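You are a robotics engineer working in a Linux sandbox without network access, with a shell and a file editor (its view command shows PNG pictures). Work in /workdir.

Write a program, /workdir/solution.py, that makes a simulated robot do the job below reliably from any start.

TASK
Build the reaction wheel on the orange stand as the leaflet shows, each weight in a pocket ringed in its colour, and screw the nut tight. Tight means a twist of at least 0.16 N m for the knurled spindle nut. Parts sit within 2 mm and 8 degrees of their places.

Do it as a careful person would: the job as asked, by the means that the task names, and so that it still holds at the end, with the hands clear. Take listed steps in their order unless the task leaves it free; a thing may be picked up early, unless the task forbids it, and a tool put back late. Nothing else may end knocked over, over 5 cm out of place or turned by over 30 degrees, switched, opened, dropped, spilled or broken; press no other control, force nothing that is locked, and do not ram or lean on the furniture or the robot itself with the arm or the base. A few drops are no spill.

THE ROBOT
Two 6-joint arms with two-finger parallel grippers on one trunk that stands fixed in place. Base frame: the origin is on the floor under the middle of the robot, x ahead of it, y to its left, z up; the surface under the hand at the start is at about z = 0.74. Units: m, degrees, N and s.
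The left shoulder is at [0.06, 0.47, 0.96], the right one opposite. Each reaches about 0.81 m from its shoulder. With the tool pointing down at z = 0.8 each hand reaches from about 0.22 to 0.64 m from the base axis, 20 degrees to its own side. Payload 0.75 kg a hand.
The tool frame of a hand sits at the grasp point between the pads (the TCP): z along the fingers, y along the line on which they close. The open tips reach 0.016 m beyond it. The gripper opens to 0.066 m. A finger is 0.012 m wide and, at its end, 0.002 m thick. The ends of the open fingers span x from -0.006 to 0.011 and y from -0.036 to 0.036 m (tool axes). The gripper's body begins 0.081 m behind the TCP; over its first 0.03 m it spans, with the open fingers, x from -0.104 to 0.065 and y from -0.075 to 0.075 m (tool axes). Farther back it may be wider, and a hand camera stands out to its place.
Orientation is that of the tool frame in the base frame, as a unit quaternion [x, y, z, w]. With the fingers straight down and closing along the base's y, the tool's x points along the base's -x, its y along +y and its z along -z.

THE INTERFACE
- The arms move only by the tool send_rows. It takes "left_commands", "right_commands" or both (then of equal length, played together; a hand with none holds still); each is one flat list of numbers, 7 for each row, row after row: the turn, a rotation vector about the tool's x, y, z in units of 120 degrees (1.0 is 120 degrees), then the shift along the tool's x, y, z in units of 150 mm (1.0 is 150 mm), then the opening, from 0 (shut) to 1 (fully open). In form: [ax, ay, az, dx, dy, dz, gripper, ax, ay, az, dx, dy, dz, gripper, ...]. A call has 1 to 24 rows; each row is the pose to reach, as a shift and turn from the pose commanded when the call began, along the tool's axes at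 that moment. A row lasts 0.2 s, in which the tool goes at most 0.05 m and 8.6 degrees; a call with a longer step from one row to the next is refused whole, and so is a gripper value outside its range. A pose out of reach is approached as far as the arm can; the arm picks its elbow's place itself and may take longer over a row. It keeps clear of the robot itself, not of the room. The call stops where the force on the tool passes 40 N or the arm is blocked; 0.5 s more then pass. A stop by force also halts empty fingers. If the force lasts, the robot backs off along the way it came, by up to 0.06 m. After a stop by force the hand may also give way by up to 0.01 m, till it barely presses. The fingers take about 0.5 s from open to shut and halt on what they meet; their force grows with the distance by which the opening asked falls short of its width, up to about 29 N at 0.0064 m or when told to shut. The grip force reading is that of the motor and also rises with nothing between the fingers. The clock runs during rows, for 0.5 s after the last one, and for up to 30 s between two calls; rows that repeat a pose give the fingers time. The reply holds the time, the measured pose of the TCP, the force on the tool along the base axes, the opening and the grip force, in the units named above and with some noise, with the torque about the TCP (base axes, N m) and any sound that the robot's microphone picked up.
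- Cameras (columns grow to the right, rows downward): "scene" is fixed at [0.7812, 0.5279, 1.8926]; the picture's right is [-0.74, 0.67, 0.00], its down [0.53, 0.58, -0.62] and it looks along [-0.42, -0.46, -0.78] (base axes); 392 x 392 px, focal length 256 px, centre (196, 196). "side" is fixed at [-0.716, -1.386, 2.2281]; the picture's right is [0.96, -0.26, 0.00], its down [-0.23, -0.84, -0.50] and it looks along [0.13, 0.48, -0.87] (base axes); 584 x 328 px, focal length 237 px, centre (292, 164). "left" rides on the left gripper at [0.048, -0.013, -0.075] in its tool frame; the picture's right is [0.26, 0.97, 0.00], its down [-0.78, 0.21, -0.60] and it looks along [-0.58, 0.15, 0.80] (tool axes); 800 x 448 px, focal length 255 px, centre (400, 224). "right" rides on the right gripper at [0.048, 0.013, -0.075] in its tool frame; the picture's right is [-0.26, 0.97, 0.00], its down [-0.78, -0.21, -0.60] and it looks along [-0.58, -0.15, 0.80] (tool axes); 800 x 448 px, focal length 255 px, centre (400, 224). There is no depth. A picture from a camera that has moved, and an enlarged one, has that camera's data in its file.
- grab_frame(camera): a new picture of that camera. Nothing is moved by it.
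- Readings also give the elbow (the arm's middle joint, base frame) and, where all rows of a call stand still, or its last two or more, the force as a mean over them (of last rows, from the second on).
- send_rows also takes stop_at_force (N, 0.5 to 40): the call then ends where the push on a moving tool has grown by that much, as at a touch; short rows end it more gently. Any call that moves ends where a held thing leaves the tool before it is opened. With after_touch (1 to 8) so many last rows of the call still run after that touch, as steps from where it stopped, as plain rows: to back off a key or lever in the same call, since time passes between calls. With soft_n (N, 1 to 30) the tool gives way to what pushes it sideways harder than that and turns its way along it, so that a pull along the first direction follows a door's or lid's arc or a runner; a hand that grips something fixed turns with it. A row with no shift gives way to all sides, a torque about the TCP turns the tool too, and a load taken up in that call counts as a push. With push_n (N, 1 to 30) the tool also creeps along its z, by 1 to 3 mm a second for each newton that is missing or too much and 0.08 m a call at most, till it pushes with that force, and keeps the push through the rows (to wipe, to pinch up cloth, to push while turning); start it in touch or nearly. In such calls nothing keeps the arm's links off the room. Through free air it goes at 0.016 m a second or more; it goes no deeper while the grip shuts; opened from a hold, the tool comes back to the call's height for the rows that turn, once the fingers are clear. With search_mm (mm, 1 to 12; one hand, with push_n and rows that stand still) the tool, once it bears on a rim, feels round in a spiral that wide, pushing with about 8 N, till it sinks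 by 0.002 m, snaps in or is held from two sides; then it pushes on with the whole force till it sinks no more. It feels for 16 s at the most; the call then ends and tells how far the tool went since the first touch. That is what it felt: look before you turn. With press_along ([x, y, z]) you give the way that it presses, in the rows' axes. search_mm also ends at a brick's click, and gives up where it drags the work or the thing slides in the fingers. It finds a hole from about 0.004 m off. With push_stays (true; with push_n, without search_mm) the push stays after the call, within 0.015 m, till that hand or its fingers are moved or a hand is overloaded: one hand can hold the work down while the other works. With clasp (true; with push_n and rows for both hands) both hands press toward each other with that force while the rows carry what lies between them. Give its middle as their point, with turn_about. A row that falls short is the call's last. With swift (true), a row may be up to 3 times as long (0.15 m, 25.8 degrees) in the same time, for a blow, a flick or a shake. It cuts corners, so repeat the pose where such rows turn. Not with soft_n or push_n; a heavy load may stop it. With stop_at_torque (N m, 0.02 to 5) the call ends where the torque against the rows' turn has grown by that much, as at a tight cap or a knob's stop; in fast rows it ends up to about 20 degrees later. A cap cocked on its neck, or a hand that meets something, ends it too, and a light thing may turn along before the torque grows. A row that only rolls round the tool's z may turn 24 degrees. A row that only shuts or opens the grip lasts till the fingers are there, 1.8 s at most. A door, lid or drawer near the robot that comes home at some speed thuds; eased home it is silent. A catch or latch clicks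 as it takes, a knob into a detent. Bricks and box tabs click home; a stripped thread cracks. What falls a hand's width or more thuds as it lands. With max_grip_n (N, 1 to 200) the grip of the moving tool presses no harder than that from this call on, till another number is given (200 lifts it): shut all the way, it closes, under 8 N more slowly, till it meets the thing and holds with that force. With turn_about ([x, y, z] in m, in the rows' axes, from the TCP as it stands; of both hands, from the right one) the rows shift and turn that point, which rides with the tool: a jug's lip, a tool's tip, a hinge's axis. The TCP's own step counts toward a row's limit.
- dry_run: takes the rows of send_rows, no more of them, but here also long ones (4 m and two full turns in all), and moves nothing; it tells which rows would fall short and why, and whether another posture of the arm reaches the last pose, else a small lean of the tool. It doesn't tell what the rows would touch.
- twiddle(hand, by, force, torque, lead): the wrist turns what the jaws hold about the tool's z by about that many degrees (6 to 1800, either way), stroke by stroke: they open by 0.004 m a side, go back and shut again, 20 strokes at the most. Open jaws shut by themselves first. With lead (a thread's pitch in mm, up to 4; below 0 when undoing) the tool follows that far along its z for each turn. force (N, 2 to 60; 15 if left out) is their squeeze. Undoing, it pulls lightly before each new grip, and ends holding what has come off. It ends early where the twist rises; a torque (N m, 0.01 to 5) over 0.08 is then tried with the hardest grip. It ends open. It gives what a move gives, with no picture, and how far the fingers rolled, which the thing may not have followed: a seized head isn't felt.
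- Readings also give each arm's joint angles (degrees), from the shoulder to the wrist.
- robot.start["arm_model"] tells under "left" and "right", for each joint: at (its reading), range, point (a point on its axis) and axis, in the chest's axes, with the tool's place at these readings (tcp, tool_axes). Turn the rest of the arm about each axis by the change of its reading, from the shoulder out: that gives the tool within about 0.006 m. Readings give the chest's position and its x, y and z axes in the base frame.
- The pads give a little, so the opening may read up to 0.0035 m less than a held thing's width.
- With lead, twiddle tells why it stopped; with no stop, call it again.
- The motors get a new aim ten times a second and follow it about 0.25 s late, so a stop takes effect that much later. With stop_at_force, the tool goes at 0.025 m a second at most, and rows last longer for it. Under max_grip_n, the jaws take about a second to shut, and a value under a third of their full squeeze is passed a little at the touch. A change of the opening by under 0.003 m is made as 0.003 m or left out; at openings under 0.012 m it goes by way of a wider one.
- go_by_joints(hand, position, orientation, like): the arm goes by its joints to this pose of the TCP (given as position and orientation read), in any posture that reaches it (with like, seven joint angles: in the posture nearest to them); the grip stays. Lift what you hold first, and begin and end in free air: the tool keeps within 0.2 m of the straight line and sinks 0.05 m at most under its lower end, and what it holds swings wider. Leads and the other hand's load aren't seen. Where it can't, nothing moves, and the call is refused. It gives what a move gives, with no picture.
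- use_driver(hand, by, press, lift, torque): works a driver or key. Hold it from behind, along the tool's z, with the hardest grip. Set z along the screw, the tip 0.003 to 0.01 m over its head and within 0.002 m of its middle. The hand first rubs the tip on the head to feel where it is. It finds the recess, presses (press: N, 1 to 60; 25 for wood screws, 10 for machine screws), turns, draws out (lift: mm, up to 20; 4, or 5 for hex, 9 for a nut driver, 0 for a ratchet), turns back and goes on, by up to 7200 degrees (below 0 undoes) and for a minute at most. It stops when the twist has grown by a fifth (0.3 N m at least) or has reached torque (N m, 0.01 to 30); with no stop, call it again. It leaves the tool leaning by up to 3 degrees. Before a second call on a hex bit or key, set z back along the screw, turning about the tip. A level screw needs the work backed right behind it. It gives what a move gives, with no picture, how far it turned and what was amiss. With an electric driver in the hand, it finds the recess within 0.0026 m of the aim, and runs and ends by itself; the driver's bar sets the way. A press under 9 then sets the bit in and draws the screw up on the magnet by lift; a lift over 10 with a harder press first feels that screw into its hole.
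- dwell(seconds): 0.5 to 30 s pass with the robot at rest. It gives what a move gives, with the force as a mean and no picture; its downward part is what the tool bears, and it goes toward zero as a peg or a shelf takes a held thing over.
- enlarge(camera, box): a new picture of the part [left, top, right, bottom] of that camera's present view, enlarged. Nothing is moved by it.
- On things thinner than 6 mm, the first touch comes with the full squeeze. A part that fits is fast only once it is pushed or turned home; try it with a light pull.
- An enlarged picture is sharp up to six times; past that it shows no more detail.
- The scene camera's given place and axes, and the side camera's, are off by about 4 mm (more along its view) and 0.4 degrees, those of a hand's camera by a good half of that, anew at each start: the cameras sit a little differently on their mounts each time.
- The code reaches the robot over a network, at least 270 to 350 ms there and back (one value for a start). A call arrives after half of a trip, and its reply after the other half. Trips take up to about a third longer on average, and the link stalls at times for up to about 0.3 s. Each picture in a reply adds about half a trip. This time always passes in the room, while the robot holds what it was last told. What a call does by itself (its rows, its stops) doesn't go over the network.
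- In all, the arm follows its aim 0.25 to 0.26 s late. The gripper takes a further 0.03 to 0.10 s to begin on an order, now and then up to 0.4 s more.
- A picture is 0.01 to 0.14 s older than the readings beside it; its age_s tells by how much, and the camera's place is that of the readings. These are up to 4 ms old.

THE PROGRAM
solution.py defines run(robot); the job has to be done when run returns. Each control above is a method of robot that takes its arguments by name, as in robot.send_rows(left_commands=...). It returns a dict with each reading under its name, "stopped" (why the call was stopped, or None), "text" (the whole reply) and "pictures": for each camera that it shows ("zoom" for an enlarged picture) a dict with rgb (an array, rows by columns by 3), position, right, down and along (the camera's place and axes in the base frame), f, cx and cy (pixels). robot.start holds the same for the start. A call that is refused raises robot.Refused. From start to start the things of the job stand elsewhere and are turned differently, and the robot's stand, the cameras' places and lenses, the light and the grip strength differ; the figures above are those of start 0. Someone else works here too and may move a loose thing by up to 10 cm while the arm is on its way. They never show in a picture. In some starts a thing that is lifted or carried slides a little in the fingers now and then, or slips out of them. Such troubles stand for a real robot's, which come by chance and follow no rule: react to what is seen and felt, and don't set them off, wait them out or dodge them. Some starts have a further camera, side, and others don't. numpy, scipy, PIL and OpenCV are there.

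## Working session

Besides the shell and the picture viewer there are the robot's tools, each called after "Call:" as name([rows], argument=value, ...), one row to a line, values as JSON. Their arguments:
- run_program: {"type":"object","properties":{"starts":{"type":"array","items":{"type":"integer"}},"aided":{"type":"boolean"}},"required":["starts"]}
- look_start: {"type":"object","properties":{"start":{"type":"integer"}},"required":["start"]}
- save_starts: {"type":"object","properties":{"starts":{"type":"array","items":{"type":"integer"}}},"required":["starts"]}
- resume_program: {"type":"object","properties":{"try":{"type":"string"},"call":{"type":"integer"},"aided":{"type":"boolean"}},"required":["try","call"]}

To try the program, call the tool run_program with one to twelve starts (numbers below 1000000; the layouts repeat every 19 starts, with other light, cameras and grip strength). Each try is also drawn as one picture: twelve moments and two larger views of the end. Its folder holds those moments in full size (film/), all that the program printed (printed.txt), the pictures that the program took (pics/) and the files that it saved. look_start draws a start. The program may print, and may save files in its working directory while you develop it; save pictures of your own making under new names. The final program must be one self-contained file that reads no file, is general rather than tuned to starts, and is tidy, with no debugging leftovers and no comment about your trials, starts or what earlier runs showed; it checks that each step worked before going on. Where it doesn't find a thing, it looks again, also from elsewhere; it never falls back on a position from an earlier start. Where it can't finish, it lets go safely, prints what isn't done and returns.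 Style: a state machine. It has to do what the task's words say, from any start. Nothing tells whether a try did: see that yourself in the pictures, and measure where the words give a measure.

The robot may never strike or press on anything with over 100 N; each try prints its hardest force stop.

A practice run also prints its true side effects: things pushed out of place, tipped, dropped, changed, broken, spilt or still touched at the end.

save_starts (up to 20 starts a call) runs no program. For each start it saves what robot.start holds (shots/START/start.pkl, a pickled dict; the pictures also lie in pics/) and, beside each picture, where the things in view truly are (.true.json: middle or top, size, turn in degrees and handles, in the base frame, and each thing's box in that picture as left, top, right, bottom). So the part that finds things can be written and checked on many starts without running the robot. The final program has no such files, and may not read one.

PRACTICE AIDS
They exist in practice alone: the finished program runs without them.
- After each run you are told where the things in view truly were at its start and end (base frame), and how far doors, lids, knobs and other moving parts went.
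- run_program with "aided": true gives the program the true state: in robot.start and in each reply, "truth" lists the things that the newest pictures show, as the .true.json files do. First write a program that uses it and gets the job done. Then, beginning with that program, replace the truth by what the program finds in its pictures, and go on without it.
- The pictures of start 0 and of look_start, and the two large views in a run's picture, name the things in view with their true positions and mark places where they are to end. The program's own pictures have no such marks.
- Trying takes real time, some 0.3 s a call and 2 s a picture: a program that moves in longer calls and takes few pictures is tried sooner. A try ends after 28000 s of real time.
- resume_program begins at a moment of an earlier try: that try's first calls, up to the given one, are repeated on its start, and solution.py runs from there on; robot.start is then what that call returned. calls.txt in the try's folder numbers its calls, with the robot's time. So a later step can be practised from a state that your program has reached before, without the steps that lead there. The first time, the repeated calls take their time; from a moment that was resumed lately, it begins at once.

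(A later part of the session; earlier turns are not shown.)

Call:
resume_program(try="035_start2", call=810, aided=true)

```text
start 2: the program ran to its end; ended at 1135 s after 12 calls; force stops 0; side effects: none; picture: runs/042_start2/film.png
truly, at the start (base frame, m): spacer ring middle [0.385, 0.199, 0.745], turned -86.0 degrees; pocketed reaction wheel middle [0.565, 0.341, 0.751], turned -38.0 degrees; brass rim weight middle [0.399, 0.042, 0.75], turned -60.0 degrees; steel rim weight middle [0.54, 0.008, 0.75], turned -87.0 degrees; aluminium rim weight middle [0.338, -0.079, 0.75], turned -116.0 degrees; steel rim weight middle [0.503, -0.071, 0.75], turned -117.0 degrees; brass rim weight middle [0.371, -0.099, 0.75], turned -103.0 degrees; steel rim weight middle [0.388, -0.134, 0.75], turned -122.0 degrees; aluminium rim weight middle [0.576, -0.003, 0.75], turned -116.0 degrees; clamp disc middle [0.587, -0.112, 0.746], turned -101.0 degrees; knurled spindle nut middle [0.6, 0.153, 0.747], turned -94.0 degrees
truly, at the end (base frame, m): pocketed reaction wheel middle [0.492, 0.11, 0.805], turned -92.0 degrees; brass rim weight middle [0.493, 0.147, 0.807], turned 45.0 degrees; aluminium rim weight middle [0.455, 0.111, 0.807], turned -98.0 degrees; steel rim weight middle [0.466, 0.084, 0.807], turned -103.0 degrees; brass rim weight middle [0.491, 0.073, 0.807], turned -87.0 degrees; steel rim weight middle [0.467, 0.136, 0.807], turned -94.0 degrees; steel rim weight middle [0.519, 0.135, 0.807], turned -29.0 degrees; clamp disc middle [0.492, 0.11, 0.823], turned -61.0 degrees; knurled spindle nut middle [0.525, 0.182, 0.753], turned -38.0 degrees; leaflet middle [0.781, 0.172, 0.873], turned -97.0 degrees
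fell nut -4 (array([33., 72., 13.]), 'tilt', 46)
real 10 s, cpu 1 s, 822 calls, 6 pictures
```

Call:
resume_program(try="035_start2", call=810, aided=true)

```text
start 2: the program ran to its end; ended at 1135 s after 12 calls; force stops 0; side effects: none; picture: runs/043_start2/film.png
truly, at the start (base frame, m): spacer ring middle [0.385, 0.199, 0.745], turned -86.0 degrees; pocketed reaction wheel middle [0.565, 0.341, 0.751], turned -38.0 degrees; brass rim weight middle [0.399, 0.042, 0.75], turned -60.0 degrees; steel rim weight middle [0.54, 0.008, 0.75], turned -87.0 degrees; aluminium rim weight middle [0.338, -0.079, 0.75], turned -116.0 degrees; steel rim weight middle [0.503, -0.071, 0.75], turned -117.0 degrees; brass rim weight middle [0.371, -0.099, 0.75], turned -103.0 degrees; steel rim weight middle [0.388, -0.134, 0.75], turned -122.0 degrees; aluminium rim weight middle [0.576, -0.003, 0.75], turned -116.0 degrees; clamp disc middle [0.587, -0.112, 0.746], turned -101.0 degrees; knurled spindle nut middle [0.6, 0.153, 0.747], turned -94.0 degrees
truly, at the end (base frame, m): pocketed reaction wheel middle [0.492, 0.11, 0.805], turned -92.0 degrees; brass rim weight middle [0.493, 0.147, 0.807], turned 45.0 degrees; aluminium rim weight middle [0.455, 0.111, 0.807], turned -98.0 degrees; steel rim weight middle [0.466, 0.084, 0.807], turned -103.0 degrees; brass rim weight middle [0.491, 0.073, 0.807], turned -87.0 degrees; steel rim weight middle [0.467, 0.136, 0.807], turned -94.0 degrees; steel rim weight middle [0.519, 0.135, 0.807], turned -29.0 degrees; clamp disc middle [0.492, 0.109, 0.823], turned -61.0 degrees; knurled spindle nut middle [0.559, 0.279, 0.747], turned 18.0 degrees; leaflet middle [0.781, 0.172, 0.873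], turned -97.0 degrees
fell nut -2 (array([ 67., 169.,   7.]), 'tilt', 180)
real 11 s, cpu 1 s, 822 calls, 6 pictures
```

Call:
resume_program(try="035_start2", call=810, aided=true)

```text
start 2: the program ran to its end; ended at 1135 s after 12 calls; force stops 0; side effects: none; picture: runs/044_start2/film.png
truly, at the start (base frame, m): spacer ring middle [0.385, 0.199, 0.745], turned -86.0 degrees; pocketed reaction wheel middle [0.565, 0.341, 0.751], turned -38.0 degrees; brass rim weight middle [0.399, 0.042, 0.75], turned -60.0 degrees; steel rim weight middle [0.54, 0.008, 0.75], turned -87.0 degrees; aluminium rim weight middle [0.338, -0.079, 0.75], turned -116.0 degrees; steel rim weight middle [0.503, -0.071, 0.75], turned -117.0 degrees; brass rim weight middle [0.371, -0.099, 0.75], turned -103.0 degrees; steel rim weight middle [0.388, -0.134, 0.75], turned -122.0 degrees; aluminium rim weight middle [0.576, -0.003, 0.75], turned -116.0 degrees; clamp disc middle [0.587, -0.112, 0.746], turned -101.0 degrees; knurled spindle nut middle [0.6, 0.153, 0.747], turned -94.0 degrees
truly, at the end (base frame, m): pocketed reaction wheel middle [0.492, 0.11, 0.805], turned -92.0 degrees; brass rim weight middle [0.493, 0.147, 0.807], turned 45.0 degrees; aluminium rim weight middle [0.455, 0.111, 0.807], turned -98.0 degrees; steel rim weight middle [0.466, 0.084, 0.807], turned -103.0 degrees; brass rim weight middle [0.491, 0.073, 0.807], turned -87.0 degrees; steel rim weight middle [0.467, 0.136, 0.807], turned -94.0 degrees; steel rim weight middle [0.519, 0.135, 0.807], turned -29.0 degrees; clamp disc middle [0.492, 0.109, 0.823], turned -61.0 degrees; knurled spindle nut middle [0.559, 0.279, 0.747], turned 18.0 degrees; leaflet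 middle [0.781, 0.172, 0.873], turned -97.0 degrees
fell nut -2 (array([ 67., 169.,   7.]), 'tilt', 180)
real 11 s, cpu 1 s, 822 calls, 6 pictures
```

```bash
cd /workdir && wc -l src/*.py && cat build.py && cat src/a_core.py
```

```text
   132 src/a_core.py
   272 src/b_vision.py
   234 src/c_arm.py
   328 src/d_bench.py
   181 src/e_plan.py
   574 src/f_job.py
    32 src/x1.py
    15 src/x10.py
    18 src/x11.py
    21 src/x12.py
    26 src/x13.py
    19 src/x14.py
    23 src/x15.py
    24 src/x15r.py
    15 src/x2.py
    51 src/x3.py
    54 src/x4.py
    23 src/x5.py
    27 src/x6.py
    28 src/x7.py
    50 src/x8.py
    18 src/x9.py
    40 src/x_exp.py
    51 src/y_arm.py
    82 src/z_dev.py
  2338 total
# build.py [final] | build.py dev [stop-expression] [run-folder call]
import sys,pickle,re
src=''.join(open(f'/workdir/src/{f}.py').read() for f in ('a_core','b_vision','c_arm','d_bench','e_plan','f_job'))
if sys.argv[1]=='final':
    src=''.join(l for l in src.splitlines(True) if not l.rstrip().endswith('#dev'))
else:
    stop=sys.argv[2] if len(sys.argv)>2 else 'False';res=None
    if len(sys.argv)>3:res=pickle.dumps(pickle.load(open(f'/workdir/runs/{sys.argv[3]}/snaps.pkl','rb'))[int(sys.argv[4])])
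    src+=f'\nSTOP=lambda job,state:{stop}\nRESUME={res!r}\nFROM={int(sys.argv[4]) if res else 0}\n'+open('/workdir/src/z_dev.py').read()
import os
if os.environ.get('X'):src+=open('/workdir/src/'+os.environ['X']+'.py').read()
open('/workdir/solution.py','w').write(src);compile(src,'solution.py','exec');print(len(src.splitlines()),'lines')
import copy
import enum
import functools
import itertools
import math
import operator
from collections import Counter, namedtuple

import cv2
import numpy as np
from scipy.optimize import least_squares
from scipy.spatial.transform import Rotation

MM = 0.001
DEG = math.pi / 180
TABLE = 0.74
X, Y, Z = np.eye(3)
first = operator.itemgetter(0)


# ---------------------------------------------------------------- poses

def turn(vector):
    """Rotation matrix of a rotation vector."""
    return cv2.Rodrigues(np.asarray(vector, float))[0]


def turn_of(matrix):
    """Rotation vector of a rotation matrix."""
    return Rotation.from_matrix(matrix).as_rotvec()


def pose(position=(0, 0, 0), rotation=np.eye(3)):
    T = np.eye(4)
    T[:3, :3] = rotation
    T[:3, 3] = position
    return T


def inv(T):
    return pose(-T[:3, 3] @ T[:3, :3], T[:3, :3].T)


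def step(twist):
    """Pose of a small motion given as (rotation vector, shift)."""
    return pose(twist[3:], turn(twist[:3]))


def step_between(A, B):
    """The motion from pose A to pose B, in the axes of A."""
    D = inv(A) @ B
    return np.r_[turn_of(D[:3, :3]), D[:3, 3]]


def apply(T, points):
    return points @ T[:3, :3].T + T[:3, 3]


def shifted(T, shift):
    return pose(T[:3, 3] + shift, T[:3, :3])


def raised(T, height):
    """Pose T, lifted to at least this height over the table."""
    return shifted(T, max(0.0, TABLE + height - T[2, 3]) * Z)


def upright(T):
    """Pose T, turned the shortest way until its z points up."""
    return pose(T[:3, 3], Rotation.align_vectors([Z], [T[:3, 2]])[0].as_matrix() @ T[:3, :3])


def tilt_of(T):
    return math.acos(min(T[2, 2], 1.0))


def norm(v):
    return np.linalg.norm(v, axis=-1)


def wrap(angle, period=2 * math.pi):
    return (angle + period / 2) % period - period / 2


# ---------------------------------------------------------------- arm geometry

SHOULDER = {'left': np.array([0.06, 0.47, 0.96]), 'right': np.array([0.06, -0.47, 0.96])}
UPPER_ARM, ELBOW_OFFSET, FOREARM, HAND = 0.3, 0.05955, 0.3, 0.1998
LINKS = np.array([[0, 0, 0], [0, 0, 0], [ELBOW_OFFSET, 0, UPPER_ARM], [0, 0, FOREARM], [0, 0, 0], [0, 0, HAND]])
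AXES = np.array([Z, Y, Y, Z, Y, Z])
FINGERS_DOWN = np.diag([-1.0, 1.0, -1.0])


def forward(q):
    """Tool pose relative to the shoulder, with the joints' axes and places."""
    R, p, axes, places = np.eye(3), np.zeros(3), [], []
    for link, axis, angle in zip(LINKS, AXES, q):
        p = p + R @ link
        axes.append(R @ axis)
        places.append(p)
        R = R @ turn(axis * angle)
    return pose(p, R), np.array(axes), np.array(places)


def inverse(T):
    """Joint angles (elbow up, wrist bent down) for a tool pose relative to the shoulder."""
    wrist = T[:3, 3] - HAND * T[:3, 2]
    upper, lean = math.hypot(ELBOW_OFFSET, UPPER_ARM), math.atan2(ELBOW_OFFSET, UPPER_ARM)
    bend = math.acos(np.clip((wrist @ wrist - upper ** 2 - FOREARM ** 2) / (2 * upper * FOREARM), -1, 1))
    base = math.atan2(wrist[1], wrist[0])
    shoulder = (math.atan2(norm(wrist[:2]), wrist[2]) - lean
                - math.atan2(FOREARM * math.sin(bend), upper + FOREARM * math.cos(bend)))
    M = (turn(Z * base) @ turn(Y * (shoulder + bend + lean))).T @ T[:3, :3]
    return np.array([base, shoulder, bend + lean, math.atan2(M[1, 2], M[0, 2]),
                     math.acos(np.clip(M[2, 2], -1, 1)), math.atan2(M[2, 1], -M[2, 0])])


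def route(start, goal, count):
    """Joint angles that take the tool along a straight line, turning as the joints would."""
    origin, end = forward(start)[0][:3, 3], forward(goal)[0][:3, 3]
    return [inverse(pose(origin + share * (end - origin), forward(start + share * (goal - start))[0][:3, :3]))
            for share in np.arange(1, count + 1) / count]


def bearing(side, point):
    d = np.asarray(point)[:2] - SHOULDER[side][:2]
    return math.atan2(d[1], d[0])


def aimed(side, point, lean=0.0, roll=0.0):
    """Tool axes at a point: fingers down, leaning away from the shoulder, then turned about the vertical."""
    return turn(Z * (bearing(side, point) + roll)) @ turn(-Y * lean) @ FINGERS_DOWN
```

```bash
cd /workdir && cat src/b_vision.py
```

```text
# ---------------------------------------------------------------- shapes

# How the picture changes across an edge, from outside to inside (ANY: in whatever way).
ANY, LIGHT, DARK, WARM = np.array([[0, 0, 0], [.58, .58, .58], [-.58, -.58, -.58], [.82, -.41, -.41]])
WHOLE, NEAR, FAR = 0, 1, -1

# Sizes in mm. A finger's corners are x, y from the pad outward, z.
PLATE = np.array([55.0, 65.0, 10.0])
BLADE = np.array([[8, 0, 16], [8, 2.5, 16], [-1.3, 0, 16], [-1.3, 2.5, 16], [19.5, 0, -38], [19.5, 25.5, -38],
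                  [-26, 6, -56], [-26, 24, -56]])
KNUCKLE = np.array([[x, y, z] for x, z in ((22, -42), (28, -49), (27, -62), (19, -70), (-15, -70), (-15, -55))
                    for y in (3, 23)])


def ring_of(count, start=0.0):
    angles = start + np.arange(count) * 2 * math.pi / count
    return np.c_[np.cos(angles), np.sin(angles), np.zeros(count)]


POCKETS = 37 * MM * ring_of(8)


def circle(eye, radius, height, cue=ANY, half=WHOLE, at=(0, 0), count=32):
    """Edge points of a level circle (sizes in mm), with their tangents, outward directions and cues."""
    out = ring_of(count, 0.1)
    points = (np.array([at[0], at[1], height]) + radius * out) * MM
    facing = ((eye - points) * out).sum(1) / norm(eye - points)
    keep = facing * half > 0.02 if half else np.ones(count, bool)
    return np.c_[points, np.cross(Z, out), out, np.tile(cue, (count, 1))][keep]


def line(start, end, out, cue, count):
    points = np.linspace(start, end, count) * MM
    along = (points[-1] - points[0]) / norm(points[-1] - points[0])
    return np.c_[points, np.tile(np.r_[along, out, cue], (count, 1))]


def flanks(eye, radius, low, high, cue=ANY, count=5):
    """The two straight outlines of an upright cylinder."""
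    distance = norm(eye[:2]) / MM
    if distance < 2 * radius:
        return np.zeros((0, 12))
    outs = [turn(Z * sign * math.acos(radius / distance)) @ np.r_[eye[:2] / MM / distance, 0] for sign in (1, -1)]
    return np.vstack([line(radius * out + low * Z, radius * out + high * Z, out, cue, count) for out in outs])


def stand_edges(eye):
    edges = [circle(eye, 25, 38, -WARM, FAR), flanks(eye, 25, 26, 35, -WARM, 3)]
    for out in ring_of(4):
        middle, along = out * PLATE, np.cross(Z, out) * PLATE * 0.9
        level = 0 if (eye / MM - middle) @ out > 0 else PLATE[2] - 0.4
        edges.append(line(middle - along + level * Z, middle + along + level * Z, out, WARM, 24))
    return edges + [circle(eye, 3.4, 11, -WARM, FAR, (48 * a, 58 * b), 10) for a in (1, -1) for b in (1, -1)]


def spacer_edges(eye):
    return [circle(eye, 13, 9.7, half=FAR), circle(eye, 13, 0.3, half=NEAR), flanks(eye, 13, 2, 8, count=3),
            circle(eye, 6.5, 10, half=NEAR, count=20)]


def wheel_edges(eye):
    rings = [circle(eye, radius, 12, cue, at=pocket / MM, count=14)
             for pocket in POCKETS for radius, cue in ((10.4, LIGHT), (7.4, DARK))]
    return rings + [circle(eye, 49.8, 11.7, DARK, FAR), circle(eye, 49.8, 0.3, DARK, NEAR)]


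def cap_edges(eye):
    face = [circle(eye, 6.2, 20)] if eye[2] > 20 * MM else []
    return face + [circle(eye, 7, 19.2, half=NEAR), flanks(eye, 7, 11, 17, count=3)]


def weight_edges(eye):
    face = [circle(eye, 6.2, 0)] if eye[2] < 0 else []
    return face + cap_edges(eye) + [circle(eye, 7, 0.8, half=NEAR), flanks(eye, 7, 3, 9, count=3)]


def disc_edges(eye):
    return [circle(eye, 39, 3, count=64), circle(eye, 12.85, 12.9, count=20), circle(eye, 13, 3, half=NEAR, count=16)]


def nut_edges(eye):
    return [circle(eye, 14.72, 15, count=48), circle(eye, 14.72, 4.1, half=NEAR, count=48),
            flanks(eye, 15, 6, 13, count=3), circle(eye, 4.33, 15, count=20)]


def fingertip_edges(eye):
    """Outline of the tips of the open fingers, in the tool's frame."""
    return [line(np.multiply(start, [1, sign, 1]), np.multiply(end, [1, sign, 1]), out, DARK, 8)
            for sign in (1, -1) for start, end, out in (([7.4, 33.05, 15.7], [0, 32.95, 15.45], Z),
                                                        ([-2.6, 33.4, 11.7], [-10.4, 35.55, -10.25], -X),
                                                        ([9.1, 37, 12.6], [14, 47.05, -11.2], X))]


def fingers(gap):
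    """The corners of the blades and knuckles of both fingers, in the tool's frame."""
    return [(piece * MM + gap / 2 * Y) * [1, sign, 1] for piece in (BLADE, KNUCKLE) for sign in (1, -1)]


# ---------------------------------------------------------------- pictures

class View:
    """A picture with the pose of its camera and a mask of what the fingers leave free."""

    def __init__(self, picture, camera, balance=1.0):
        self.rgb = picture['rgb'].astype(np.float32) * np.float32(balance)
        self.f, self.middle = picture['f'], np.array([picture['cx'], picture['cy']])
        self.camera, self.blurs = camera, {}
        self.free = np.zeros(self.rgb.shape[:2], np.float32)
        self.free[2:-2, 2:-2] = 1

    def project(self, points):
        local = (points - self.camera[:3, 3]) @ self.camera[:3, :3]
        return self.middle + self.f * local[..., :2] / np.maximum(local[..., 2:], 0.005)

    def scale(self, point):
        """Pixels per metre at a point."""
        return self.f / max((point - self.camera[:3, 3]) @ self.camera[:3, 2], 0.02)

    def point_at(self, pixel, height):
        """The point that a pixel shows at some height over the table."""
        ray = self.camera[:3, :3] @ np.r_[(pixel - self.middle) / self.f, 1]
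        return self.camera[:3, 3] + ray * (TABLE + height - self.camera[2, 3]) / min(ray[2], -0.01)

    def hide(self, points):
        hull = cv2.convexHull(np.clip(self.project(points), -5000, 5000).astype(np.int32))
        cv2.fillConvexPoly(self.free, hull, 0)

    def hide_fingers(self, tool, gap):
        for corners in fingers(gap):
            self.hide(apply(tool, np.vstack([corners + 0.8 * MM * d for d in (X, -X, Y, -Y, Z)])))

    def sample(self, image, pixels):
        grid = (pixels.reshape(-1, pixels.shape[-2], 2) - 0.5).astype(np.float32)
        values = cv2.remap(image, grid[..., 0], grid[..., 1], cv2.INTER_LINEAR)
        return values.reshape(pixels.shape[:-1] + image.shape[2:])

    def sees(self, points):
        return self.sample(self.free, self.project(points)) > 0.99

    def blurred(self, pixels):
        if pixels not in self.blurs:
            self.blurs[pixels] = cv2.GaussianBlur(self.rgb, (0, 0), pixels)
        return self.blurs[pixels]

    def copy(self, rgb=None):
        """The same view with a mask of its own, or with other pixels."""
        other = copy.copy(self)
        other.free = self.free.copy()
        if rgb is not None:
            other.rgb, other.blurs = rgb, {}
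        return other


def outline(view, shape, T):
    """Points, tangents and cues of a shape's edges; the tangents run clockwise round it in the picture."""
    eye = apply(inv(T), view.camera[:3, 3])
    points, tangents, outward, cues = np.split(np.vstack(shape(eye)), 4, axis=1)
    return points, tangents * np.sign((np.cross(tangents, outward) * (eye - points)).sum(1))[:, None], cues


def trace(view, points, tangents):
    """Pixels of edge points with their outward normals."""
    pixels = view.project(points)
    along = view.project(points + 0.1 * MM * tangents) - pixels
    return pixels, np.stack([along[..., 1], -along[..., 0]], -1) / (norm(along)[..., None] + 1e-9)


def contrast(change, cues):
    return np.where(cues.any(-1), (change * cues).sum(-1), norm(change))


def match_scores(view, shape, poses, spacing):
    """How well the edges of a shape suit the picture at each of many poses, which lie about `spacing` apart."""
    poses = np.array(poses)
    middle = poses[len(poses) // 2]
    points, tangents, cues = outline(view, shape, middle)
    blur = max(round(0.5 * spacing * view.scale(middle[:3, 3]), 1), 0.7)
    image, axes = view.blurred(blur), poses[:, :3, :3].transpose(0, 2, 1)
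    pixels, normals = trace(view, points @ axes + poses[:, None, :3, 3], tangents @ axes)
    strength = contrast(view.sample(image, pixels - blur * normals) - view.sample(image, pixels + blur * normals), cues)
    free = view.sample(view.free, pixels)
    return (free * strength / (np.abs(strength) + 25)).sum(1) / (free.sum(1) + 0.2 * len(points))


def best_match(view, shape, poses, spacing):
    return poses[np.argmax(match_scores(view, shape, poses, spacing))]


Fit = namedtuple('Fit', 'pose quality seen information')


def fit(view, shape, T, freedom, reach):
    """Lays a shape on the picture's edges, which lie within `reach` of pose T.

    `freedom` is how far it may turn and shift in its own axes. The quality is the share of its visible
    outline that lies on an edge.
    """
    start, scale = T, view.scale(T[:3, 3])
    grain = max(1.0, 0.12 * MM * scale)
    image = view.blurred(round(0.6 * grain, 1))
    prior = 1 / np.maximum(freedom, 1e-6) ** 2
    for span in np.geomspace(max(reach * scale, 2 * grain), 2 * grain, 4):
        points, tangents, cues = outline(view, shape, T)
        pixels, normals = trace(view, apply(T, points), tangents @ T[:3, :3].T)
        offsets = np.arange(-span - 1.5 * grain, span + 1.6 * grain, grain / 2)
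        across = pixels[:, None] + offsets[:, None] * normals[:, None]
        profile = sum(view.sample(image, across + k * grain * normals[:, None, ::-1] * [1, -1]) for k in (-1, 0, 1)) / 3
        strength, offsets = contrast(profile[:, :-4] - profile[:, 4:], cues[:, None]), offsets[2:-2]
        before, here, after = strength[:, :-2], strength[:, 1:-1], strength[:, 2:]
        merit = (np.where((here >= before) & (here >= after) & (here > 7), here / (np.abs(here) + 30), 0)
                 * np.exp(-(offsets[1:-1] / span) ** 2))
        index = np.arange(len(points)), merit.argmax(1)
        bend = np.minimum(before - 2 * here + after, -1e-6)[index]
        found = pixels + normals * (offsets[1:-1][index[1]] + grain / 4 * (before - after)[index] / bend)[:, None]
        visible = view.sample(view.free, pixels) > 0.99
        usable = visible & (merit[index] > 0)
        for _ in range(4):
            miss, *nudged = [((view.project(apply(T @ step(d), points)) - found) * normals).sum(1)
                             for d in np.vstack([np.zeros(6), 1e-6 * np.eye(6)])]
            slopes = (np.array(nudged) - miss) / 1e-6
            weighted = slopes * usable / (1 + (4 * miss / span) ** 2) / (0.7 * grain) ** 2
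            information = weighted @ slopes.T
            T = T @ step(-np.linalg.solve(information + np.diag(prior), weighted @ miss + prior * step_between(start, T)))
    agreeing = usable & (np.abs(miss) < max(0.8, 0.3 * MM * scale))
    return Fit(T, agreeing.sum() / max(visible.sum(), 8), visible.mean(), information)


def shifts(T, reach, spacing, axes=(X, Y)):
    """Poses on a grid round T, shifted along its own axes."""
    steps = np.arange(-round(reach / spacing), round(reach / spacing) + 1) * spacing
    return [T @ pose(np.array(amounts) @ np.array(axes)) for amounts in itertools.product(steps, repeat=len(axes))]


def leeway(tilt=0.0, spin=0.0, across=0.0, rise=0.0):
    """Freedom for a fit, from degrees and mm."""
    return np.array([tilt * DEG, tilt * DEG, spin * DEG, across * MM, across * MM, rise * MM])


# ---------------------------------------------------------------- colours

MAT, RED, ORANGE, YELLOW, GREEN, BLUE, GREY, BLACK = range(8)
HUES = np.array([178, 0, -40, -72, -150, 135]) * DEG
MAT_COLOUR = np.array([0.59, 1.0, 0.98])


def white_balance(picture):
    """Gains that give the table's mat, the commonest cool colour in a picture, its true hue."""
    pixels = picture['rgb'][::4, ::4].reshape(-1, 3).astype(float)
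    cool = pixels[(pixels[:, 1] > 1.25 * pixels[:, 0]) & (pixels[:, 2] > 0.7 * pixels[:, 1]) & (pixels[:, 1] > 50)]
    return MAT_COLOUR / np.median(cool / cool[:, 1:2], axis=0) if len(cool) > 100 else np.ones(3)


def colours(view):
    """The colour of each pixel, by name."""
    rgb = view.blurred(0.7)
    log = np.log(rgb + 3)
    chroma = log[..., 0] - log[..., 1] + 1j * (log[..., 2] - log[..., 1])
    names = np.abs(wrap(np.angle(chroma)[..., None] - HUES)).argmin(-1).astype(np.uint8)
    names[np.abs(chroma) < 0.25] = GREY
    light = rgb.max(-1)
    usual = np.percentile(light[view.free > 0], 60)
    names[light < np.where(names == GREY, 0.6, 0.3) * usual] = BLACK
    return names


def colours_at(view, names, points):
    """The colours that points have in the picture; -1 where they are out of sight."""
    pixels = view.project(points).astype(int)
    column, row = (np.clip(pixels[..., k], 0, names.shape[1 - k] - 1) for k in (0, 1))
    return np.where(view.free[row, column] > 0, names[row, column].astype(int), -1)
```

```bash
cd /workdir && cat src/c_arm.py
```

```text
# ---------------------------------------------------------------- one arm with its camera

OPEN = 0.066
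FEEL = 4.0
PITCH, ROLL = np.eye(6)[[1, 5]]
# The soft joints come to rest short of their command: by LAG when sinking, the shoulder by CLIMB more when rising.
LAG, CLIMB = np.array([0, 0.2, 0.2, -0.1, -0.3, 0.1]) * DEG, -1.7 * DEG
# The joints that steer in fine motion, and how far a command must lead them before they move.
STEER, FRICTION, TRIM = [0, 4], np.array([0.1, 0.2]) * DEG, np.array([0.6, 1.3]) * DEG
BRAKE, LAST_BIT = 0.5 * DEG, 7 * MM
# How far the true arm may be from the read one: in its joints, at its foot and at its hand.
DOUBT = np.r_[0.02, 0.015, 0.015, 0.04, 0.03, 0.05, leeway(0.5, 0.1, 3, 5), leeway(0.3, 0.3, 1, 1)]


class Slipped(Exception):
    """The part has left the fingers."""


class Blocked(Exception):
    """The arm could not follow its rows."""


def camera_of(picture):
    axes = np.array([picture['right'], picture['down'], picture['along']]).T
    return pose(picture['position'], Rotation.from_matrix(axes).as_matrix())


class Arm:
    """Keeps track of the joint angles commanded, and of how the true arm differs from its readings."""

    def __init__(self, robot, side):
        self.robot, self.side, self.reading = robot, side, robot.start
        picture = robot.start['pictures'][side]
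        self.given_mount = self.mount = inv(self.read_pose) @ camera_of(picture)
        self.balance = white_balance(picture)
        self.errors, self.sightings = np.zeros(len(DOUBT)), []
        self.lag, self.command = LAG.copy(), self.joints + LAG
        self.opening, self.holding, self.held = OPEN, None, None

    def read(self, name):
        return np.array(self.reading[f'{self.side}_{name}'])

    @property
    def read_pose(self):
        return pose(self.read('position'), Rotation.from_quat(self.read('orientation')).as_matrix())

    @property
    def joints(self):
        return inverse(shifted(self.read_pose, -SHOULDER[self.side]))

    @property
    def pose(self):
        return self.pose_at(self.joints)

    @property
    def push(self):
        """Upward force on the tool, with the joints' friction in it."""
        return self.read('ft_force')[2]

    def pose_at(self, joints, errors=None):
        """The true pose of the tool at these readings."""
        errors = self.errors if errors is None else errors
        return shifted(step(errors[6:12]) @ forward(joints + errors[:6])[0] @ step(errors[12:]), SHOULDER[self.side])

    def joints_for(self, T):
        own = inv(step(self.errors[6:12])) @ shifted(T, -SHOULDER[self.side]) @ inv(step(self.errors[12:]))
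        return inverse(own) - self.errors[:6]

    def ease(self, T):
        """How far the elbow stays from being stretched at pose T; negative if the arm cannot go there."""
        q = self.joints_for(T) / DEG
        fits = abs(q[0]) < 150 and -60 < q[1] < 98 and q[2] < 165 and abs(q[3]) < 165 and 14 < q[4] < 118 and abs(q[5]) < 165
        return (q[2] - 28) * DEG if fits else -1.0

    def play(self, path, opening=None, **options):
        """Runs through a list of joint commands."""
        self.opening = self.opening if opening is None else opening
        for begin in range(0, len(path), 20):
            origin, rows = forward(self.command)[0], []
            for joints in path[begin:begin + 20]:
                move = step_between(origin, forward(joints)[0])
                rows += [*move[:3] / (120 * DEG), *move[3:] / 0.15, min(self.opening / OPEN, 1.0)]
            self.reading = self.robot.send_rows(**{f'{self.side}_commands': [float(v) for v in rows]}, **options)
            self.command = self.joints + self.lag if self.reading['stopped'] else joints
            if self.holding and not self.grips(self.holding):
                raise Slipped
            if self.reading['stopped']:
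                raise Blocked(self.reading['stopped'])

    def grips(self, kind):
        return self.read('finger_gap') > kind.width - 4 * MM

    def set_fingers(self, opening, **options):
        if opening:
            self.holding = None
        self.play([self.command] * 4, opening, **options)

    def move(self, T, pace=0.03, opening=None):
        """Goes straight to a pose, `pace` metres a row."""
        start, goal = self.command - self.lag, self.joints_for(T)
        climb = PITCH * CLIMB * (goal[1] < self.joints[1] - 0.5 * DEG)
        for count in itertools.count(max(1, math.ceil(norm(T[:3, 3] - self.pose_at(start)[:3, 3]) / pace))):
            path = [q + self.lag + climb * min(1, (k + 1) / 3) for k, q in enumerate(route(start, goal, count))]
            path.append(goal + self.lag + climb)
            poses = [forward(q)[0] for q in [self.command] + path]
            steps = np.array([step_between(*pair) for pair in zip(poses, poses[1:])])
            if norm(steps[:, :3]).max() < 7.5 * DEG and norm(steps[:, 3:]).max() < 0.047:
                return self.play(path, opening)

    def look(self, point=None, size=0.0):
        """A picture from the hand, enlarged round a point so that it shows `size` metres from top to bottom."""
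        if point is None:
            picture = self.robot.grab_frame(camera=self.side)['pictures'][self.side]
        else:
            whole = View(self.robot.start['pictures'][self.side], self.pose @ self.mount)
            frame = np.array(whole.free.shape[::-1])
            box = frame * np.clip(size * whole.scale(point) / frame[1], 1 / 6, 1)
            corner = np.clip(whole.project(point) - box / 2, 0, frame - box)
            edges = [int(round(v)) for v in (*corner, *(corner + box))]
            picture = self.robot.enlarge(camera=self.side, box=edges)['pictures']['zoom']
        axes = (camera_of(picture) @ inv(self.given_mount))[:3, :3]
        joints = inverse(pose(self.read('position') - SHOULDER[self.side], axes))
        tool = self.pose_at(joints)
        view = View(picture, tool @ self.mount, self.balance)
        view.joints, view.tool = joints, tool
        view.hide_fingers(tool, self.read('finger_gap') + 3.4 * MM * bool(self.holding))
        return view

    def find_mount(self):
        """Places the camera on the hand by where it sees the tips of the open fingers."""
        view = self.look(apply(self.pose, 0.008 * Z), 0.055)
        view.free[2:-2, 2:-2] = 1
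        rough = best_match(view, fingertip_edges, shifts(view.tool, 7.5 * MM, 1.5 * MM, (X, Y, Z)), 1.5 * MM)
        tips = fit(view, fingertip_edges, rough, leeway(0, 0, 5, 5), 1.5 * MM)
        if tips.quality > 0.7:
            self.mount = inv(tips.pose) @ view.camera
        return tips.quality > 0.7

    def calibrate(self, view, sighting, stand, stand_known):
        """Adds a sighting of the stand and solves for the arm's errors; returns the stand's pose."""
        spread = np.linalg.inv(sighting.information + np.eye(6)) + np.diag(leeway(0.08, 0.08, 0.25, 0.25) ** 2)
        self.sightings.append((view.joints, inv(view.tool) @ sighting.pose, np.linalg.cholesky(np.linalg.inv(spread)).T))
        doubt = np.r_[DOUBT, 0.1, 0.02, 0.02]
        if stand_known:
            doubt[9:11], doubt[18:] = 0.02, 1e-6

        def misses(x):
            moved = stand @ step(np.r_[0, 0, x[18:], 0])
            return np.concatenate([weight @ step_between(self.pose_at(joints, x[:18]) @ seen, moved)
                                   for joints, seen, weight in self.sightings] + [x / doubt])

        x = least_squares(misses, np.r_[self.errors, 0, 0, 0], loss='soft_l1', f_scale=2, x_scale=doubt, max_nfev=20).x
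        self.errors = x[:18]
        return stand @ step(np.r_[0, 0, x[18:], 0])


class Servo:
    """Fine motion of one point of the tool: the shoulder lowers it, the base and the wrist steer it sideways.

    It begins by sinking onto pose T in free air, to learn the shoulder's lag there.
    """

    def __init__(self, arm, T, point):
        arm.move(T, 0.006)
        arm.lag[1] = (arm.command - arm.joints)[1]
        self.arm, self.axes, self.point = arm, T[:3, :3], point
        self.level, self.free_pushes, self.trim = self.place[2], [arm.push], np.zeros(2)

    @property
    def place(self):
        return apply(self.arm.pose, self.point)

    @property
    def load(self):
        """The force with which the point bears on something."""
        return self.arm.push - np.median(self.free_pushes)

    @property
    def sways(self):
        """How each joint moves the point."""
        T, axes, places = forward(self.arm.joints)
        return np.cross(axes, apply(T, self.point) - places)

    def miss(self, target):
        """The sideways error that would be left after the shoulder alone had made the last bit of the way down."""
        drop, arc = np.clip(self.place[2] - target[2], 0, LAST_BIT), self.sways[1]
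        return (target - self.place + drop * arc / arc[2])[:2]

    def joints_at(self, target, height):
        return self.arm.joints_for(pose(np.r_[target[:2], height] - self.axes @ self.point, self.axes))

    def nudge(self, target, sink, gain=0.3, sweep=0.0, wiggle=0.0):
        """One small step toward a target, with the shoulder commanded lower by `sink`, or held if that is None.

        The steering joints are trimmed by `gain` and helped over their friction. The wrist then swings the
        point through a spiral of radius `sweep`, and rolls to and fro by `wiggle`.
        """
        self.level -= sink or 0.0
        height = np.clip(self.place[2], self.level - LAST_BIT, self.level + LAST_BIT)
        command = self.joints_at(target, np.clip(target[2], height - LAST_BIT, height))
        command[1] = self.joints_at(target, self.level)[1] - BRAKE * (sink is None)
        sways = self.sways[:, :2]
        wanted = np.linalg.solve(sways[STEER].T, self.miss(target))
        wanted *= np.abs(wanted) * norm(sways[STEER]) > 0.35 * MM
        self.trim = np.clip(self.trim + gain * wanted, -TRIM, TRIM)
        command[STEER] += self.trim + FRICTION * np.sign(wanted)
        path = [command + self.arm.lag]
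        if sweep or wiggle:
            for phase in np.arange(1, 17) / 16 * math.pi:
                swing = sweep * math.sin(phase) * np.array([math.cos(5 * phase), math.sin(5 * phase)])
                path.append(path[0] + np.r_[0, 0, 0, np.linalg.solve(sways[3:5].T, swing), wiggle * math.sin(2 * phase)])
        self.arm.play(path)
        dev.step(self, target, sink, gain, sweep)  #dev

    def lower(self, target, tolerance):
        """Lowers the point onto a target, or till something bears it; it waits wherever it is out of line."""
        waits = 0
        for _ in range(40):
            above = self.place[2] - target[2]
            if above < 0.8 * MM or self.load > 3.5:
                break
            if norm(self.miss(target)) > tolerance * (1 + (waits / 12) ** 2) + 0.3 * max(0.0, above - LAST_BIT):
                waits += 1
                self.nudge(target, None)
            else:
                self.nudge(target, np.clip(0.7 * above, 1.5 * MM, 3.5 * MM))
                if self.load < 2.5:
                    self.free_pushes.append(self.arm.push)

    def press(self, target, **options):
        """One step down, or up, toward bearing lightly on whatever is below."""
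        self.nudge(target, np.clip(0.7 * MM * (FEEL - self.load), -2 * MM, 3 * MM), 0.3 * (self.load < 2), **options)
```

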